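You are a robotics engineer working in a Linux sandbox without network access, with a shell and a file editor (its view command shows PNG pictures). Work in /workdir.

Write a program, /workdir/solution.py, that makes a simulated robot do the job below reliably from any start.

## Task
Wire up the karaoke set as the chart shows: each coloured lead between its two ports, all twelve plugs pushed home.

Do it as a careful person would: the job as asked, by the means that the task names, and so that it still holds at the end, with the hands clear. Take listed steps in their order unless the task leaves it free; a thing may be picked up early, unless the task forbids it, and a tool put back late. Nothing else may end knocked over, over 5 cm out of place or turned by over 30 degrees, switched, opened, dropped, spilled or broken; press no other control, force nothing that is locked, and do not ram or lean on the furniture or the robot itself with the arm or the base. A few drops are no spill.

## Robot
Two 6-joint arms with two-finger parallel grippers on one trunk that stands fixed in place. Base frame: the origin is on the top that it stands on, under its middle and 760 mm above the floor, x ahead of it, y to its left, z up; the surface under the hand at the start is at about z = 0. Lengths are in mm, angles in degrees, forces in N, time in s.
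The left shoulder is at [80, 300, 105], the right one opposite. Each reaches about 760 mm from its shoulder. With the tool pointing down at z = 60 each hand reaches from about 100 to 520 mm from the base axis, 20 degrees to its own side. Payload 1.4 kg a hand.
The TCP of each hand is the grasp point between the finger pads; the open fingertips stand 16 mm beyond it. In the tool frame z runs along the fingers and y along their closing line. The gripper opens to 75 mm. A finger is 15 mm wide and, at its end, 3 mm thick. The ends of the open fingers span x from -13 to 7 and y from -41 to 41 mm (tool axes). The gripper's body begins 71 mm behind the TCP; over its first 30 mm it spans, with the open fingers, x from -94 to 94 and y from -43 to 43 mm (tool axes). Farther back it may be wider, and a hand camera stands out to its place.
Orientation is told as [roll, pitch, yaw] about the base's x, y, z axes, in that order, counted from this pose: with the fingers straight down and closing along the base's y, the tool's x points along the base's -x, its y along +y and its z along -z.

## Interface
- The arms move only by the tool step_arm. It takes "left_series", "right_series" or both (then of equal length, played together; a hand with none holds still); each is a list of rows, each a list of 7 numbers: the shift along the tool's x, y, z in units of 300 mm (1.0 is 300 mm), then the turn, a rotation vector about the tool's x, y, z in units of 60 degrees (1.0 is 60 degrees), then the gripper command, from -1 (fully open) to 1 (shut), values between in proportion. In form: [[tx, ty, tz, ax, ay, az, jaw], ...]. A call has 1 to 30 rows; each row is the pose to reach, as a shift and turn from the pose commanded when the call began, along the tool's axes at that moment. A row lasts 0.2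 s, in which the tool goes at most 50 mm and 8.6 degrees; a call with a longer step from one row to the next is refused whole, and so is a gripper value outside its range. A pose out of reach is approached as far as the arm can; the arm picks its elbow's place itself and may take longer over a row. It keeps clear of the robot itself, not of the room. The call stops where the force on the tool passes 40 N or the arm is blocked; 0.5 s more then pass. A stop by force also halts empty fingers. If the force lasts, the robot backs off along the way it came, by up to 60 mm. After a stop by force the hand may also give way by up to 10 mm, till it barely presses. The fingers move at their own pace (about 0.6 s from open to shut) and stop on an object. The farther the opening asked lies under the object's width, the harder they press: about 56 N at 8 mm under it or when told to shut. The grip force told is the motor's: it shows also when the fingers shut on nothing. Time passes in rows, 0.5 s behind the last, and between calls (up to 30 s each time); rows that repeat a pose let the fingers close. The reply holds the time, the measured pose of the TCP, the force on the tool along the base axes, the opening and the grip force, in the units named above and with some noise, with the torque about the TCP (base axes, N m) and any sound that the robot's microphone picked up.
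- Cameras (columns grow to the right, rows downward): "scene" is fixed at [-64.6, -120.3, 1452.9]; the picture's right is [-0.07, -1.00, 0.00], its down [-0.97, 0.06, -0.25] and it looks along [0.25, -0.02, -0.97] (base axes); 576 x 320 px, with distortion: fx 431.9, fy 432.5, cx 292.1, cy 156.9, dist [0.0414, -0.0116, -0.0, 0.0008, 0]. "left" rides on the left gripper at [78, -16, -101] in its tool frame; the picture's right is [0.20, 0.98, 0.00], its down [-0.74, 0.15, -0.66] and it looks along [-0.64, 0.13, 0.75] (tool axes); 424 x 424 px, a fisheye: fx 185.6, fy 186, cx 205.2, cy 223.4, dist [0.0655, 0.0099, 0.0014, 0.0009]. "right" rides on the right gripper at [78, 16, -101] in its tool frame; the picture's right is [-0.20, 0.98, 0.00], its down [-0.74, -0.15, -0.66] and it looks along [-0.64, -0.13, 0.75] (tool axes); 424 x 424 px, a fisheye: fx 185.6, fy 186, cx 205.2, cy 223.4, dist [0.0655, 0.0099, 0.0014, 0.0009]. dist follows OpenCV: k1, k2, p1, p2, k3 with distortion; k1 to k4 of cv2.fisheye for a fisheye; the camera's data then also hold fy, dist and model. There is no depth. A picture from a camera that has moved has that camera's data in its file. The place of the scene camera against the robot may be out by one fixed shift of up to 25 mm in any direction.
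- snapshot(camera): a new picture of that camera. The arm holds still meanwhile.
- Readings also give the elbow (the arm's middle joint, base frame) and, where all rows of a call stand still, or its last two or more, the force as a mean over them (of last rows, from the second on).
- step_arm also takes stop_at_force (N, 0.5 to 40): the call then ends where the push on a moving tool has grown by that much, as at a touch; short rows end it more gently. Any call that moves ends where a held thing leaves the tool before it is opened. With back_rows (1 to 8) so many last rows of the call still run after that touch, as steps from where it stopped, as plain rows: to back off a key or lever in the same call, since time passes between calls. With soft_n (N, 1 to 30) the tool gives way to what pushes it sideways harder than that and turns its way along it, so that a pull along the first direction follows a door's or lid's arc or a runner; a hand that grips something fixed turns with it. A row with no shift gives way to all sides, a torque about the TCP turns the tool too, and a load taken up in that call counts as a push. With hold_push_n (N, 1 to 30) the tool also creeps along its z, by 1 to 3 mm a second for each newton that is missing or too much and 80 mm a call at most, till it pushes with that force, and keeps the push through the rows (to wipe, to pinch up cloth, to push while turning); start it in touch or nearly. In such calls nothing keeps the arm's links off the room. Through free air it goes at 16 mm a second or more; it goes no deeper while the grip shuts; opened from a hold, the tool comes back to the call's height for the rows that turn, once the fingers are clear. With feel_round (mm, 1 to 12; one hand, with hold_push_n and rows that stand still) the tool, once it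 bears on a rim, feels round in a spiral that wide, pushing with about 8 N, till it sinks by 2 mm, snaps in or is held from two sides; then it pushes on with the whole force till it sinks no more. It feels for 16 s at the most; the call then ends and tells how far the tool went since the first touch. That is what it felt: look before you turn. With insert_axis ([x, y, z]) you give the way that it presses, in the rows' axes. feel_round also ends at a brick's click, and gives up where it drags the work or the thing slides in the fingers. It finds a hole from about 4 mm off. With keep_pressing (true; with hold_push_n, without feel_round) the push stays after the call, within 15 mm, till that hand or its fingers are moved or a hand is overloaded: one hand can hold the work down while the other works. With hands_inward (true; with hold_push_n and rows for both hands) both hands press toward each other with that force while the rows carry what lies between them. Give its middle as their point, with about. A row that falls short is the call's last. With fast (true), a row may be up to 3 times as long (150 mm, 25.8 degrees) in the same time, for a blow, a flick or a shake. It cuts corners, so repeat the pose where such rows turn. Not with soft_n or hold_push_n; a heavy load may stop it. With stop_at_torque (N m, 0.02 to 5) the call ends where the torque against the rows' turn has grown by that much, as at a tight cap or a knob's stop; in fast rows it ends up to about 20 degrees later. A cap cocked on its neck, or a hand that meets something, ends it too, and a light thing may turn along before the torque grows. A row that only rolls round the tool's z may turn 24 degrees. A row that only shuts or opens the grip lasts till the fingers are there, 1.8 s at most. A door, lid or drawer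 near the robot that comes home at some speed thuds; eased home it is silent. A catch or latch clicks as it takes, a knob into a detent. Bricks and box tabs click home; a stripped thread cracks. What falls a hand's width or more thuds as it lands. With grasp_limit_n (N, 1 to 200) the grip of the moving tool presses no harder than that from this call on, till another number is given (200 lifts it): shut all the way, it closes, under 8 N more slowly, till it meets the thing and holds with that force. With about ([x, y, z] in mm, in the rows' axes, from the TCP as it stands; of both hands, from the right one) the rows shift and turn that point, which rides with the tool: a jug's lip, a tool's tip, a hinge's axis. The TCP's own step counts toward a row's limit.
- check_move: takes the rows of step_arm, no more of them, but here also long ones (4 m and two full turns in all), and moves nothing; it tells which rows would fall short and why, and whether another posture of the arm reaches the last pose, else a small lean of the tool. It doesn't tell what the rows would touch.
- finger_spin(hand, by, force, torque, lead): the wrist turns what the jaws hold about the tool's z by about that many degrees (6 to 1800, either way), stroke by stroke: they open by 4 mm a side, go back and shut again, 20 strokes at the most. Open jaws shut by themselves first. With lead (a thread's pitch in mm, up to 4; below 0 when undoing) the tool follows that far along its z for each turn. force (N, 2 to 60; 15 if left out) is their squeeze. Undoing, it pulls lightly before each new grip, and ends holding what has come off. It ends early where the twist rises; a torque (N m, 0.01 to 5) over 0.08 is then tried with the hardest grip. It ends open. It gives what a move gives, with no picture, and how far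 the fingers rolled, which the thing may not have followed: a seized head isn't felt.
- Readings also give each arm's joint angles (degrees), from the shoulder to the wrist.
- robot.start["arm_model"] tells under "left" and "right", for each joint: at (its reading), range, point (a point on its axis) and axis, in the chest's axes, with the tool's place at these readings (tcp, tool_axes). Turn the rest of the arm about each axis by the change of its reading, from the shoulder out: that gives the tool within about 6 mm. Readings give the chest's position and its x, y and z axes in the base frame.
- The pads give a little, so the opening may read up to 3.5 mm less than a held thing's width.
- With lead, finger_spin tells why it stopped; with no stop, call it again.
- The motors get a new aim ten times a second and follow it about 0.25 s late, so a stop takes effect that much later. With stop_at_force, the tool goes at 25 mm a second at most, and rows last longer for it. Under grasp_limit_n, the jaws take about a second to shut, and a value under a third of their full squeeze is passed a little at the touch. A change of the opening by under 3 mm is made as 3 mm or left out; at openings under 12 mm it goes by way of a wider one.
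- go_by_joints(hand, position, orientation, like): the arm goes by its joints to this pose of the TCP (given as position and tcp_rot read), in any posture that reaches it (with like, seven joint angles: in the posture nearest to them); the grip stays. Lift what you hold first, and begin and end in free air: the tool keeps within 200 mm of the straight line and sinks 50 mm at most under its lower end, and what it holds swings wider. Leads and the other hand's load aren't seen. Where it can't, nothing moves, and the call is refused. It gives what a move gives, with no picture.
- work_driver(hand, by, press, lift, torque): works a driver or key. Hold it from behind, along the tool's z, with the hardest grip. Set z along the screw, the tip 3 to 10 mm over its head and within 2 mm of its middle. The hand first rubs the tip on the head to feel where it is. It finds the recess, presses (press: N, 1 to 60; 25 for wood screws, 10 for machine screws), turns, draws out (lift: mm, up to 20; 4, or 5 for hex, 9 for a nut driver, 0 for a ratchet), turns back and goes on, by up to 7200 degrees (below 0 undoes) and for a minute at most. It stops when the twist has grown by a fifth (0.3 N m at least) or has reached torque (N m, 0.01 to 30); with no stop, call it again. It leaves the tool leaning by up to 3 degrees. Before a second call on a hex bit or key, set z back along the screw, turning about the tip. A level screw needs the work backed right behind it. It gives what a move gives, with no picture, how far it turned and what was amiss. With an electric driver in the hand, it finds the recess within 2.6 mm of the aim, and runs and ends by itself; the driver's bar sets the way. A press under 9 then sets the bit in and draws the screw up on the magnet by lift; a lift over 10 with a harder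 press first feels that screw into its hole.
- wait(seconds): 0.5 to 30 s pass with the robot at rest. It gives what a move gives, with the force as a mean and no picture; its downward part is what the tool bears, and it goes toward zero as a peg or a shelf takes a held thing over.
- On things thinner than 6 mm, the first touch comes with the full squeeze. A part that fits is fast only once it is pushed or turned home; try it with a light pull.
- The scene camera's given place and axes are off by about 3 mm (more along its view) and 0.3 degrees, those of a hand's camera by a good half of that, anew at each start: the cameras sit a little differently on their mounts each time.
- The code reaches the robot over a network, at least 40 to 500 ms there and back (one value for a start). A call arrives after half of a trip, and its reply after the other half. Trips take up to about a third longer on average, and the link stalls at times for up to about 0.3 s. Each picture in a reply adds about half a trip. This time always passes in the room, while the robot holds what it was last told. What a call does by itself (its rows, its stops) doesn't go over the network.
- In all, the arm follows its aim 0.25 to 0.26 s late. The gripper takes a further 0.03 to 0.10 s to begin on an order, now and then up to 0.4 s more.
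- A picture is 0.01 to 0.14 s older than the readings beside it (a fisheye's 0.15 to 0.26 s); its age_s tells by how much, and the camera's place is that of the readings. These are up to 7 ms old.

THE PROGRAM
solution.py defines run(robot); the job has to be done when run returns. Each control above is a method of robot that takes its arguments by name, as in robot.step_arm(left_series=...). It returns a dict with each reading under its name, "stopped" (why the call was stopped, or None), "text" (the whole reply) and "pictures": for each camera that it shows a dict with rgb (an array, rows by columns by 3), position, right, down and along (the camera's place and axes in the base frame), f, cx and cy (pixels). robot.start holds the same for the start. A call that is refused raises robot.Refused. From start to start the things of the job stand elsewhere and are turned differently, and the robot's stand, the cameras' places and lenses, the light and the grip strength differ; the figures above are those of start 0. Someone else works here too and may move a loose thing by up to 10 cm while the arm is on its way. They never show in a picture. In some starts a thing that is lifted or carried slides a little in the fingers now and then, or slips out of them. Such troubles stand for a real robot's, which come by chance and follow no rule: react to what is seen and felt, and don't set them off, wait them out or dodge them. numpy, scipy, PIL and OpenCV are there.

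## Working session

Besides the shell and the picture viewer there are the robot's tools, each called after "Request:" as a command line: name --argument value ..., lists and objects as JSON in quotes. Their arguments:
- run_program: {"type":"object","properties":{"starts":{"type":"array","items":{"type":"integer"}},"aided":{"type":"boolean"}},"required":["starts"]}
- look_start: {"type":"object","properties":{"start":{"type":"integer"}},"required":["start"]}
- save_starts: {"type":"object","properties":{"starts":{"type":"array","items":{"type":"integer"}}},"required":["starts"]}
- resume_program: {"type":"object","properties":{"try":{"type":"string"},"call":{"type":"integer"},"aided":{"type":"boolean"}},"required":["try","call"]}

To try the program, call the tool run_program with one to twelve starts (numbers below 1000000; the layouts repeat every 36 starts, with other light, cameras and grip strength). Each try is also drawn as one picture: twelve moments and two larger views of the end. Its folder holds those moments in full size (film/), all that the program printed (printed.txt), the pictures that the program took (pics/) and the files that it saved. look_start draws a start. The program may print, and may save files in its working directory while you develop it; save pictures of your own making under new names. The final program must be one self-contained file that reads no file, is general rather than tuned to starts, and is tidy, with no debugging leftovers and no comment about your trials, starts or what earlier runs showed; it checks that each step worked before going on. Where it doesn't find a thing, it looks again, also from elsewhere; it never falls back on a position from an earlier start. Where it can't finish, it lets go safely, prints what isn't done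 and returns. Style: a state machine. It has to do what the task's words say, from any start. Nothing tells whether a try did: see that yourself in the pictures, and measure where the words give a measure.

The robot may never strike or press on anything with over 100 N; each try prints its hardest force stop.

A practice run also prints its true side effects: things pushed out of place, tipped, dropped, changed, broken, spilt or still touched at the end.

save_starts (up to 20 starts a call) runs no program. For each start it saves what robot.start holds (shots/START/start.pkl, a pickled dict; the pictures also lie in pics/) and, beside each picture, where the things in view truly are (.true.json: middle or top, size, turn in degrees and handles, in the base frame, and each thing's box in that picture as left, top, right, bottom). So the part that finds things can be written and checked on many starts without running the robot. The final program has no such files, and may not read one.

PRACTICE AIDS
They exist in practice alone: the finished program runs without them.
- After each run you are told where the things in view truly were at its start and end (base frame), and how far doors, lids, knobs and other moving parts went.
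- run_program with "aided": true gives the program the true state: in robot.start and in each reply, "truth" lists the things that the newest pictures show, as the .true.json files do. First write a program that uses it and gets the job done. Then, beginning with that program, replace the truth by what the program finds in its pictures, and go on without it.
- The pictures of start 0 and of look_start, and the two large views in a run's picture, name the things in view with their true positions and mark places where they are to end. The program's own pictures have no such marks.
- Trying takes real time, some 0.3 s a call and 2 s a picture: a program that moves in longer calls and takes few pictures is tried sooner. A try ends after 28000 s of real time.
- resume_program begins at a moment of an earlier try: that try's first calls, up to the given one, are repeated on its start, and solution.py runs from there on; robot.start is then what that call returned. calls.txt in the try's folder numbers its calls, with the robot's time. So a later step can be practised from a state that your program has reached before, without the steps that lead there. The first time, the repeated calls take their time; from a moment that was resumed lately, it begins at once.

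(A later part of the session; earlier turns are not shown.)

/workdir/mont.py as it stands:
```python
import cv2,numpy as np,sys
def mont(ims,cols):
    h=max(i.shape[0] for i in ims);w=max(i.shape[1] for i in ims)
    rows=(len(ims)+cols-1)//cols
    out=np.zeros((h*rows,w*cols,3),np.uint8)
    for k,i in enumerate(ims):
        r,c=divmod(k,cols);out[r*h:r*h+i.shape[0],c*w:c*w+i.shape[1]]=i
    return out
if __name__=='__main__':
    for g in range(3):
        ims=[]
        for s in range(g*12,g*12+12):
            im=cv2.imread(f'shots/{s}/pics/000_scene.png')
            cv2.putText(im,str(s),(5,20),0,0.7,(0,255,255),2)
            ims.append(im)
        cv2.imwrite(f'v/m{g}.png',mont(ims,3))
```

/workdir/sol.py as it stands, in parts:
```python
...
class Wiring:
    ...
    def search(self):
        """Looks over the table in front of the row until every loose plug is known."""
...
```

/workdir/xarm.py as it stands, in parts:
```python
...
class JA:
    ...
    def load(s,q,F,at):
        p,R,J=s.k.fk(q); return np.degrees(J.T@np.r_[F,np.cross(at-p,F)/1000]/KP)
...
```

Request:
run_program --starts '[68,69,71,302207,310789,134182,296522,664573,363748,403589,712625,686232]'

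```text
start 68: the program ran to its end; ended at 1262 s after 783 calls; force stops 0; side effects: none; picture: runs/056_start68/film.png
truly, at the start (base frame, mm): blue lead middle [169.0, 88.0, 3.0]; blue plug middle [282.0, -127.0, 8.0], turned -89.0 degrees; blue plug middle [264.0, 312.0, 8.0], turned -88.0 degrees; yellow lead middle [149.0, 89.0, 4.0]; yellow plug middle [249.0, -81.0, 8.0], turned -85.0 degrees; yellow plug middle [224.0, 273.0, 8.0], turned -85.0 degrees; green lead middle [214.0, 102.0, 3.0]; green plug middle [287.0, -33.0, 8.0], turned -90.0 degrees; green plug middle [288.0, 237.0, 8.0], turned -90.0 degrees; purple lead middle [214.0, -387.0, 2.0]; purple plug middle [288.0, -256.0, 6.0], turned -93.0 degrees; purple plug middle [272.0, -526.0, 6.0], turned -93.0 degrees; red lead middle [201.0, -404.0, 2.0]; red plug middle [282.0, -227.0, 6.0], turned -90.0 degrees; red plug middle [282.0, -582.0, 6.0], turned -90.0 degrees; orange lead middle [162.0, -418.0, 3.0]
truly, at the end (base frame, mm): blue lead middle [239.0, 99.0, 10.0]; blue plug middle [346.0, -44.0, 30.0], turned -91.0 degrees; blue plug middle [431.0, 232.0, 30.0], turned -88.0 degrees; yellow lead middle [257.0, 33.0, 11.0]; yellow plug middle [345.0, -84.0, 30.0], turned -91.0 degrees; yellow plug middle [424.0, 114.0, 30.0], turned -90.0 degrees; green lead middle [285.0, -22.0, 17.0]; green plug middle [344.0, -124.0, 30.0], turned -91.0 degrees; green plug middle [423.0, 54.0, 30.0], turned -91.0 degrees; purple lead middle [303.0, -262.0, 18.0]; purple plug middle [335.0, -164.0, 30.0], turned -92.0 degrees; purple plug middle [445.0, -333.0, 30.0], turned -90.0 degrees; red lead middle [272.0, -319.0, 12.0]; red plug middle [334.0, -204.0,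 30.0], turned -92.0 degrees; red plug middle [444.0, -393.0, 30.0], turned -91.0 degrees; orange lead middle [241.0, -395.0, 9.0]

start 69: the program ran to its end; ended at 1216 s after 733 calls; force stops 0; side effects: none; picture: runs/056_start69/film.png
truly, at the start (base frame, mm): blue lead middle [173.0, 108.0, 3.0]; blue plug middle [279.0, -111.0, 8.0], turned -89.0 degrees; blue plug middle [274.0, 329.0, 8.0], turned -89.0 degrees; yellow lead middle [199.0, 105.0, 3.0]; yellow plug middle [293.0, -71.0, 8.0], turned -89.0 degrees; yellow plug middle [284.0, 284.0, 8.0], turned -89.0 degrees; green lead middle [209.0, 100.0, 3.0]; green plug middle [294.0, -27.0, 8.0], turned -84.0 degrees; green plug middle [269.0, 242.0, 8.0], turned -85.0 degrees; purple lead middle [195.0, -396.0, 2.0]; purple plug middle [256.0, -259.0, 6.0], turned -88.0 degrees; purple plug middle [265.0, -529.0, 6.0], turned -88.0 degrees; red lead middle [189.0, -403.0, 2.0]; red plug middle [269.0, -225.0, 6.0], turned -90.0 degrees; red plug middle [270.0, -580.0, 6.0], turned -90.0 degrees; orange lead middle [152.0, -396.0, 3.0]
truly, at the end (base frame, mm): blue lead middle [243.0, 105.0, 9.0]; blue plug middle [351.0, -51.0, 30.0], turned -90.0 degrees; blue plug middle [431.0, 238.0, 30.0], turned -91.0 degrees; yellow lead middle [255.0, 37.0, 12.0]; yellow plug middle [352.0, -91.0, 30.0], turned -90.0 degrees; yellow plug middle [407.0, 116.0, 30.0], turned -94.0 degrees; green lead middle [278.0, -29.0, 19.0]; green plug middle [352.0, -132.0, 30.0], turned -89.0 degrees; green plug middle [403.0, 56.0, 30.0], turned -95.0 degrees; purple lead middle [294.0, -273.0, 16.0]; purple plug middle [344.0, -171.0, 30.0], turned -90.0 degrees; purple plug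 middle [424.0, -345.0, 30.0], turned -90.0 degrees; red lead middle [265.0, -329.0, 12.0]; red plug middle [344.0, -211.0, 30.0], turned -90.0 degrees; red plug middle [424.0, -405.0, 30.0], turned -90.0 degrees; orange lead middle [244.0, -404.0, 9.0]

start 71: the program ran to its end; ended at 1417 s after 970 calls; force stops 0; side effects: none; picture: runs/056_start71/film.png
truly, at the start (base frame, mm): blue lead middle [140.0, 65.0, 3.0]; blue plug middle [215.0, -166.0, 8.0], turned -97.0 degrees; blue plug middle [269.0, 270.0, 8.0], turned -97.0 degrees; yellow lead middle [187.0, 54.0, 3.0]; yellow plug middle [273.0, -125.0, 8.0], turned -91.0 degrees; yellow plug middle [278.0, 230.0, 8.0], turned -91.0 degrees; green lead middle [226.0, 63.0, 3.0]; green plug middle [278.0, -82.0, 8.0], turned -99.0 degrees; green plug middle [320.0, 185.0, 8.0], turned -99.0 degrees; purple lead middle [175.0, -461.0, 4.0]; purple plug middle [223.0, -314.0, 6.0], turned -77.0 degrees; purple plug middle [259.0, -580.0, 6.0], turned -77.0 degrees; red lead middle [199.0, -434.0, 2.0]; red plug middle [279.0, -259.0, 6.0], turned -91.0 degrees; red plug middle [263.0, -613.0, 6.0], turned -91.0 degrees; orange lead middle [138.0, -451.0, 3.0]
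truly, at the end (base frame, mm): blue lead middle [242.0, 53.0, 11.0]; blue plug middle [351.0, -100.0, 30.0], turned -90.0 degrees; blue plug middle [432.0, 185.0, 30.0], turned -91.0 degrees; yellow lead middle [244.0, -29.0, 12.0]; yellow plug middle [351.0, -140.0, 30.0], turned -90.0 degrees; yellow plug middle [388.0, 42.0, 30.0], turned -87.0 degrees; green lead middle [267.0, -92.0, 16.0]; green plug middle [351.0, -180.0, 30.0], turned -90.0 degrees; green plug middle [391.0, -18.0, 30.0], turned -88.0 degrees; purple lead middle [293.0, -319.0, 15.0]; purple plug middle [344.0, -220.0, 30.0], turned -90.0 degrees; purple plug middle [424.0, -395.0, 30.0], turned -89.0 degrees; red lead middle [265.0, -376.0, 11.0]; red plug middle [344.0, -260.0, 30.0], turned -90.0 degrees; red plug middle [424.0, -455.0, 30.0], turned -90.0 degrees; orange lead middle [264.0, -450.0, 10.0]
While at 'carry': the right arm was stopped: out of reach

start 302207: the program ran to its end; ended at 1742 s after 853 calls; force stops 0; side effects: none; picture: runs/056_start302207/film.png
truly, at the start (base frame, mm): blue lead middle [183.0, 114.0, 3.0]; blue plug middle [284.0, -107.0, 8.0], turned -91.0 degrees; blue plug middle [290.0, 333.0, 8.0], turned -91.0 degrees; yellow lead middle [209.0, 101.0, 3.0]; yellow plug middle [299.0, -74.0, 8.0], turned -89.0 degrees; yellow plug middle [285.0, 280.0, 8.0], turned -89.0 degrees; green lead middle [202.0, 116.0, 4.0]; green plug middle [252.0, -27.0, 8.0], turned -99.0 degrees; green plug middle [303.0, 233.0, 7.0], turned -101.0 degrees; purple lead middle [187.0, -399.0, 2.0]; purple plug middle [245.0, -260.0, 6.0], turned -87.0 degrees; purple plug middle [261.0, -530.0, 6.0], turned -87.0 degrees; red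 lead middle [149.0, -393.0, 2.0]; red plug middle [242.0, -221.0, 6.0], turned -94.0 degrees; red plug middle [216.0, -575.0, 6.0], turned -94.0 degrees; orange lead middle [126.0, -378.0, 3.0]
truly, at the end (base frame, mm): blue lead middle [244.0, 111.0, 9.0]; blue plug middle [352.0, -50.0, 30.0], turned -90.0 degrees; blue plug middle [431.0, 239.0, 30.0], turned -92.0 degrees; yellow lead middle [263.0, 25.0, 13.0]; yellow plug middle [352.0, -90.0, 30.0], turned -90.0 degrees; yellow plug middle [426.0, 108.0, 30.0], turned -93.0 degrees; green lead middle [288.0, -30.0, 18.0]; green plug middle [352.0, -130.0, 30.0], turned -90.0 degrees; green plug middle [422.0, 48.0, 30.0], turned -93.0 degrees; purple lead middle [358.0, -264.0, 28.0]; purple plug middle [344.0, -170.0, 30.0], turned -90.0 degrees; purple plug middle [522.0, -309.0, 30.0], turned -74.0 degrees; red lead middle [359.0, -353.0, 12.0]; red plug middle [344.0, -210.0, 30.0], turned -90.0 degrees; red plug middle [538.0, -367.0, 29.0], turned 106.0 degrees; orange lead middle [243.0, -401.0, 10.0]

start 310789: the program ran to its end; ended at 1511 s after 727 calls; force stops 0; side effects: none; picture: runs/056_start310789/film.png
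truly, at the start (base frame, mm): blue lead middle [197.0, 109.0, 3.0]; blue plug middle [289.0, -116.0, 8.0], turned -93.0 degrees; blue plug middle [312.0, 323.0, 8.0], turned -93.0 degrees; yellow lead middle [212.0, 96.0, 4.0]; yellow plug middle [296.0, -80.0, 8.0], turned -91.0 degrees; yellow plug middle [303.0, 275.0, 7.0], turned -89.0 degrees; green lead middle [211.0, 103.0, 4.0]; green plug middle [283.0, -34.0, 7.0], turned -91.0 degrees; green plug middle [287.0, 237.0, 8.0], turned -90.0 degrees; purple lead middle [215.0, -392.0, 2.0]; purple plug middle [303.0, -270.0, 6.0], turned -100.0 degrees; purple plug middle [257.0, -536.0, 6.0], turned -100.0 degrees; red lead middle [194.0, -400.0, 2.0]; red plug middle [278.0, -224.0, 6.0], turned -91.0 degrees; red plug middle [271.0, -579.0, 6.0], turned -91.0 degrees; orange lead middle [175.0, -412.0, 3.0]
truly, at the end (base frame, mm): blue lead middle [242.0, 109.0, 9.0]; blue plug middle [351.0, -45.0, 30.0], turned -90.0 degrees; blue plug middle [431.0, 238.0, 30.0], turned -92.0 degrees; yellow lead middle [274.0, 15.0, 17.0]; yellow plug middle [351.0, -85.0, 30.0], turned -89.0 degrees; yellow plug middle [399.0, 111.0, 30.0], turned -91.0 degrees; green lead middle [276.0, -21.0, 16.0]; green plug middle [351.0, -125.0, 30.0], turned -90.0 degrees; green plug middle [398.0, 51.0, 30.0], turned -91.0 degrees; purple lead middle [338.0, -262.0, 22.0]; purple plug middle [343.0, -165.0, 30.0], turned -90.0 degrees; purple plug middle [495.0, -312.0, 30.0], turned -75.0 degrees; red lead middle [380.0, -292.0, 14.0]; red plug middle [343.0, -205.0, 30.0], turned -90.0 degrees; red plug middle [510.0, -370.0, 30.0], turned -75.0 degrees; orange lead middle [249.0, -393.0, 9.0]
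While at 'carry': the yellow plug for MICS A and its port are not both in sight

start 134182: the program ran to its end; ended at 1404 s after 765 calls; force stops 0; side effects: none; picture: runs/056_start134182/film.png
truly, at the start (base frame, mm): blue lead middle [177.0, 106.0, 3.0]; blue plug middle [272.0, -118.0, 8.0], turned -92.0 degrees; blue plug middle [290.0, 322.0, 8.0], turned -92.0 degrees; yellow lead middle [206.0, 99.0, 3.0]; yellow plug middle [289.0, -81.0, 8.0], turned -92.0 degrees; yellow plug middle [300.0, 274.0, 8.0], turned -92.0 degrees; green lead middle [215.0, 108.0, 3.0]; green plug middle [282.0, -30.0, 8.0], turned -93.0 degrees; green plug middle [296.0, 239.0, 8.0], turned -93.0 degrees; purple lead middle [202.0, -382.0, 2.0]; purple plug middle [297.0, -267.0, 6.0], turned -104.0 degrees; purple plug middle [234.0, -530.0, 6.0], turned -104.0 degrees; red lead middle [175.0, -402.0, 2.0]; red plug middle [249.0, -220.0, 6.0], turned -87.0 degrees; red plug middle [267.0, -575.0, 6.0], turned -88.0 degrees; orange lead middle [164.0, -392.0, 3.0]
truly, at the end (base frame, mm): blue lead middle [238.0, 112.0, 10.0]; blue plug middle [341.0, -48.0, 30.0], turned -88.0 degrees; blue plug middle [431.0, 236.0, 30.0], turned -91.0 degrees; yellow lead middle [251.0, 32.0, 12.0]; yellow plug middle [342.0, -88.0, 30.0], turned -88.0 degrees; yellow plug middle [412.0, 110.0, 30.0], turned -93.0 degrees; green lead middle [276.0, -29.0, 19.0]; green plug middle [343.0, -128.0, 30.0], turned -88.0 degrees; green plug middle [408.0, 51.0, 30.0], turned -94.0 degrees; purple lead middle [343.0, -265.0, 27.0]; purple plug middle [336.0, -168.0, 30.0], turned -89.0 degrees; purple plug middle [503.0, -304.0, 30.0], turned -69.0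 degrees; red lead middle [328.0, -325.0, 12.0]; red plug middle [337.0, -208.0, 30.0], turned -89.0 degrees; red plug middle [524.0, -360.0, 30.0], turned -70.0 degrees; orange lead middle [241.0, -398.0, 10.0]

start 296522: the program ran to its end; ended at 1339 s after 891 calls; force stops 0; side effects: none; picture: runs/056_start296522/film.png
truly, at the start (base frame, mm): blue lead middle [176.0, 98.0, 3.0]; blue plug middle [300.0, -111.0, 8.0], turned -85.0 degrees; blue plug middle [258.0, 327.0, 8.0], turned -85.0 degrees; yellow lead middle [157.0, 118.0, 4.0]; yellow plug middle [246.0, -62.0, 8.0], turned -97.0 degrees; yellow plug middle [260.0, 290.0, 7.0], turned -91.0 degrees; green lead middle [191.0, 117.0, 3.0]; green plug middle [256.0, -22.0, 8.0], turned -93.0 degrees; green plug middle [272.0, 247.0, 8.0], turned -94.0 degrees; purple lead middle [197.0, -386.0, 4.0]; purple plug middle [290.0, -277.0, 6.0], turned -107.0 degrees; purple plug middle [246.0, -523.0, 7.0], turned -95.0 degrees; red lead middle [202.0, -403.0, 2.0]; red plug middle [282.0, -225.0, 6.0], turned -90.0 degrees; red plug middle [282.0, -580.0, 6.0], turned -90.0 degrees; orange lead middle [191.0, -395.0, 3.0]
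truly, at the end (base frame, mm): blue lead middle [244.0, 109.0, 9.0]; blue plug middle [352.0, -49.0, 30.0], turned -90.0 degrees; blue plug middle [432.0, 236.0, 30.0], turned -91.0 degrees; yellow lead middle [265.0, 24.0, 13.0]; yellow plug middle [352.0, -89.0, 30.0], turned -90.0 degrees; yellow plug middle [432.0, 105.0, 30.0], turned -90.0 degrees; green lead middle [293.0, -30.0, 17.0]; green plug middle [352.0, -130.0, 30.0], turned -90.0 degrees; green plug middle [432.0, 45.0, 30.0], turned -90.0 degrees; purple lead middle [341.0, -269.0, 21.0]; purple plug middle [343.0, -169.0, 30.0], turned -90.0 degrees; purple plug middle [496.0, -312.0, 30.0], turned -71.0 degrees; red lead middle [330.0, -337.0, 12.0]; red plug middle [343.0, -209.0, 30.0], turned -90.0 degrees; red plug middle [515.0, -369.0, 30.0], turned -71.0 degrees; orange lead middle [350.0, -368.0, 14.0]

start 664573: the program ran to its end; ended at 1317 s after 800 calls; force stops 0; side effects: none; picture: runs/056_start664573/film.png
truly, at the start (base frame, mm): blue lead middle [143.0, 106.0, 3.0]; blue plug middle [243.0, -116.0, 8.0], turned -91.0 degrees; blue plug middle [251.0, 324.0, 8.0], turned -91.0 degrees; yellow lead middle [193.0, 108.0, 3.0]; yellow plug middle [273.0, -73.0, 8.0], turned -93.0 degrees; yellow plug middle [290.0, 282.0, 8.0], turned -93.0 degrees; green lead middle [234.0, 114.0, 3.0]; green plug middle [299.0, -26.0, 8.0], turned -94.0 degrees; green plug middle [316.0, 244.0, 8.0], turned -94.0 degrees; purple lead middle [213.0, -382.0, 4.0]; purple plug middle [285.0, -257.0, 6.0], turned -97.0 degrees; purple plug middle [286.0, -501.0, 6.0], turned -78.0 degrees; red lead middle [206.0, -400.0, 3.0]; red plug middle [282.0, -225.0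, 6.0], turned -91.0 degrees; red plug middle [281.0, -580.0, 6.0], turned -92.0 degrees; orange lead middle [185.0, -408.0, 3.0]
truly, at the end (base frame, mm): blue lead middle [244.0, 111.0, 10.0]; blue plug middle [352.0, -50.0, 30.0], turned -90.0 degrees; blue plug middle [432.0, 235.0, 30.0], turned -90.0 degrees; yellow lead middle [251.0, 27.0, 12.0]; yellow plug middle [352.0, -90.0, 30.0], turned -90.0 degrees; yellow plug middle [406.0, 110.0, 30.0], turned -87.0 degrees; green lead middle [279.0, -32.0, 18.0]; green plug middle [352.0, -130.0, 30.0], turned -90.0 degrees; green plug middle [408.0, 50.0, 30.0], turned -88.0 degrees; purple lead middle [294.0, -276.0, 20.0]; purple plug middle [344.0, -170.0, 30.0], turned -90.0 degrees; purple plug middle [424.0, -345.0, 30.0], turned -89.0 degrees; red lead middle [283.0, -348.0, 13.0]; red plug middle [344.0, -210.0, 30.0], turned -90.0 degrees; red plug middle [424.0, -405.0, 30.0], turned -90.0 degrees; orange lead middle [263.0, -391.0, 9.0]

start 363748: the program ran to its end; ended at 1377 s after 726 calls; force stops 0; side effects: none; picture: runs/056_start363748/film.png
truly, at the start (base frame, mm): blue lead middle [197.0, 98.0, 3.0]; blue plug middle [298.0, -121.0, 8.0], turned -90.0 degrees; blue plug middle [295.0, 318.0, 8.0], turned -89.0 degrees; yellow lead middle [178.0, 123.0, 3.0]; yellow plug middle [230.0, -67.0, 8.0], turned -101.0 degrees; yellow plug middle [303.0, 280.0, 8.0], turned -100.0 degrees; green lead middle [176.0, 105.0, 6.0]; green plug middle [248.0, -29.0, 8.0], turned -90.0 degrees; green plug middle [252.0, 235.0, 8.0], turned -94.0 degrees; purple lead middle [206.0, -417.0, 2.0]; purple plug middle [266.0, -280.0, 6.0], turned -88.0 degrees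; purple plug middle [277.0, -550.0, 6.0], turned -88.0 degrees; red lead middle [182.0, -402.0, 2.0]; red plug middle [263.0, -224.0, 6.0], turned -90.0 degrees; red plug middle [263.0, -579.0, 6.0], turned -90.0 degrees; orange lead middle [160.0, -386.0, 3.0]
truly, at the end (base frame, mm): blue lead middle [275.0, 62.0, 11.0]; blue plug middle [352.0, -50.0, 30.0], turned -90.0 degrees; blue plug middle [430.0, 242.0, 30.0], turned -92.0 degrees; yellow lead middle [307.0, -20.0, 26.0]; yellow plug middle [352.0, -90.0, 30.0], turned -90.0 degrees; yellow plug middle [432.0, 104.0, 30.0], turned -89.0 degrees; green lead middle [294.0, -30.0, 14.0]; green plug middle [352.0, -130.0, 30.0], turned -90.0 degrees; green plug middle [432.0, 45.0, 30.0], turned -90.0 degrees; purple lead middle [339.0, -265.0, 23.0]; purple plug middle [344.0, -170.0, 30.0], turned -90.0 degrees; purple plug middle [498.0, -324.0, 30.0], turned -89.0 degrees; red lead middle [308.0, -321.0, 12.0]; red plug middle [344.0, -210.0, 30.0], turned -90.0 degrees; red plug middle [499.0, -384.0, 30.0], turned -90.0 degrees; orange lead middle [248.0, -404.0, 10.0]

start 403589: the program ran to its end; ended at 1409 s after 830 calls; force stops 0; side effects: none; picture: runs/056_start403589/film.png
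truly, at the start (base frame, mm): blue lead middle [142.0, 117.0, 3.0]; blue plug middle [228.0, -111.0, 8.0], turned -94.0 degrees; blue plug middle [262.0, 328.0, 8.0], turned -94.0 degrees; yellow lead middle [185.0, 108.0, 3.0]; yellow plug middle [271.0, -70.0, 8.0], turned -91.0 degrees; yellow plug middle [275.0, 285.0, 8.0], turned -91.0 degrees; green lead middle [244.0, 128.0, 3.0]; green plug middle [288.0, -19.0, 8.0], turned -102.0 degrees; green plug middle [344.0, 245.0, 8.0], turned -102.0 degrees; purple lead middle [194.0, -398.0, 2.0]; purple plug middle [254.0, -260.0, 6.0], turned -87.0 degrees; purple plug middle [266.0, -530.0, 6.0], turned -87.0 degrees; red lead middle [177.0, -398.0, 2.0]; red plug middle [256.0, -220.0, 6.0], turned -90.0 degrees; red plug middle [258.0, -575.0, 6.0], turned -90.0 degrees; orange lead middle [141.0, -404.0, 3.0]
truly, at the end (base frame, mm): blue lead middle [240.0, 115.0, 10.0]; blue plug middle [346.0, -43.0, 30.0], turned -91.0 degrees; blue plug middle [430.0, 237.0, 30.0], turned -91.0 degrees; yellow lead middle [250.0, 29.0, 12.0]; yellow plug middle [345.0, -83.0, 30.0], turned -91.0 degrees; yellow plug middle [412.0, 109.0, 30.0], turned -89.0 degrees; green lead middle [277.0, -25.0, 18.0]; green plug middle [344.0, -123.0, 30.0], turned -91.0 degrees; green plug middle [413.0, 49.0, 30.0], turned -90.0 degrees; purple lead middle [371.0, -254.0, 31.0]; purple plug middle [335.0, -163.0, 30.0], turned -90.0 degrees; purple plug middle [545.0, -291.0, 30.0], turned -76.0 degrees; red lead middle [349.0, -311.0, 12.0]; red plug middle [334.0, -202.0, 30.0], turned -92.0 degrees; red plug middle [559.0, -350.0, 30.0], turned -77.0 degrees; orange lead middle [246.0, -386.0, 10.0]

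start 712625: the program ran to its end; ended at 1492 s after 1045 calls; force stops 0; side effects: none; picture: runs/056_start712625/film.png
truly, at the start (base frame, mm): blue lead middle [144.0, 101.0, 3.0]; blue plug middle [238.0, -123.0, 8.0], turned -92.0 degrees; blue plug middle [257.0, 316.0, 8.0], turned -93.0 degrees; yellow lead middle [203.0, 110.0, 3.0]; yellow plug middle [275.0, -75.0, 8.0], turned -95.0 degrees; yellow plug middle [308.0, 279.0, 8.0], turned -95.0 degrees; green lead middle [216.0, 105.0, 3.0]; green plug middle [290.0, -30.0, 8.0], turned -90.0 degrees; green plug middle [290.0, 240.0, 8.0], turned -90.0 degrees; purple lead middle [175.0, -415.0, 2.0]; purple plug middle [225.0, -274.0, 6.0], turned -84.0 degrees; purple plug middle [255.0, -542.0, 6.0], turned -84.0 degrees; red lead middle [151.0, -401.0, 2.0]; red plug middle [247.0, -232.0, 6.0], turned -95.0 degrees; red plug middle [216.0, -585.0, 6.0], turned -95.0 degrees; orange lead middle [177.0, -422.0, 4.0]
truly, at the end (base frame, mm): blue lead middle [240.0, 110.0, 10.0]; blue plug middle [346.0, -45.0, 30.0], turned -88.0 degrees; blue plug middle [431.0, 236.0, 30.0], turned -91.0 degrees; yellow lead middle [254.0, 28.0, 12.0]; yellow plug middle [347.0, -85.0, 30.0], turned -88.0 degrees; yellow plug middle [417.0, 103.0, 30.0], turned -87.0 degrees; green lead middle [282.0, -31.0, 19.0]; green plug middle [348.0, -125.0, 30.0], turned -88.0 degrees; green plug middle [420.0, 43.0, 30.0], turned -88.0 degrees; purple lead middle [306.0, -277.0, 17.0]; purple plug middle [341.0, -165.0, 30.0], turned -88.0 degrees; purple plug middle [431.0, -332.0, 30.0], turned -91.0 degrees; red lead middle [282.0, -353.0, 14.0]; red plug middle [342.0, -205.0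, 30.0], turned -89.0 degrees; red plug middle [429.0, -391.0, 30.0], turned -91.0 degrees; orange lead middle [359.0, -347.0, 15.0]
While at 'lay_down': no clear way for the right hand to [ 311. -321.   62.]
While laying a plug down: no clear way for the right hand to [ 311. -321.   62.]
While at 'lay_down': no clear way for the right hand to [ 328. -356.   62.]
While laying a plug down: no clear way for the right hand to [ 328. -356.   62.]

start 686232: the program ran to its end; ended at 1288 s after 860 calls; force stops 0; side effects: none; picture: runs/056_start686232/film.png
truly, at the start (base frame, mm): blue lead middle [135.0, 97.0, 3.0]; blue plug middle [253.0, -116.0, 8.0], turned -86.0 degrees; blue plug middle [224.0, 323.0, 8.0], turned -86.0 degrees; yellow lead middle [179.0, 93.0, 3.0]; yellow plug middle [275.0, -81.0, 8.0], turned -88.0 degrees; yellow plug middle [259.0, 274.0, 8.0], turned -88.0 degrees; green lead middle [217.0, 103.0, 3.0]; green plug middle [288.0, -34.0, 8.0], turned -91.0 degrees; green plug middle [294.0, 236.0, 8.0], turned -91.0 degrees; purple lead middle [182.0, -400.0, 4.0]; purple plug middle [265.0, -278.0, 6.0], turned -100.0 degrees; purple plug middle [232.0, -541.0, 7.0], turned -97.0 degrees; red lead middle [201.0, -403.0, 2.0]; red plug middle [282.0, -225.0, 6.0], turned -90.0 degrees; red plug middle [282.0, -580.0, 6.0], turned -90.0 degrees; orange lead middle [152.0, -416.0, 3.0]
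truly, at the end (base frame, mm): blue lead middle [238.0, 115.0, 10.0]; blue plug middle [341.0, -45.0, 30.0], turned -90.0 degrees; blue plug middle [432.0, 236.0, 30.0], turned -91.0 degrees; yellow lead middle [260.0, 30.0, 12.0]; yellow plug middle [341.0, -85.0, 30.0], turned -90.0 degrees; yellow plug middle [432.0, 105.0, 30.0], turned -90.0 degrees; green lead middle [288.0, -27.0, 18.0]; green plug middle [341.0, -125.0, 30.0], turned -89.0 degrees; green plug middle [432.0, 45.0, 30.0], turned -90.0 degrees; purple lead middle [278.0, -263.0, 18.0]; purple plug middle [334.0, -165.0, 30.0], turned -90.0 degrees; purple plug middle [406.0, -336.0, 30.0], turned -88.0 degrees; red lead middle [252.0, -323.0, 12.0]; red plug middle [334.0, -205.0, 30.0], turned -90.0 degrees; red plug middle [408.0, -396.0, 30.0], turned -88.0 degrees; orange lead middle [244.0, -401.0, 10.0]
```

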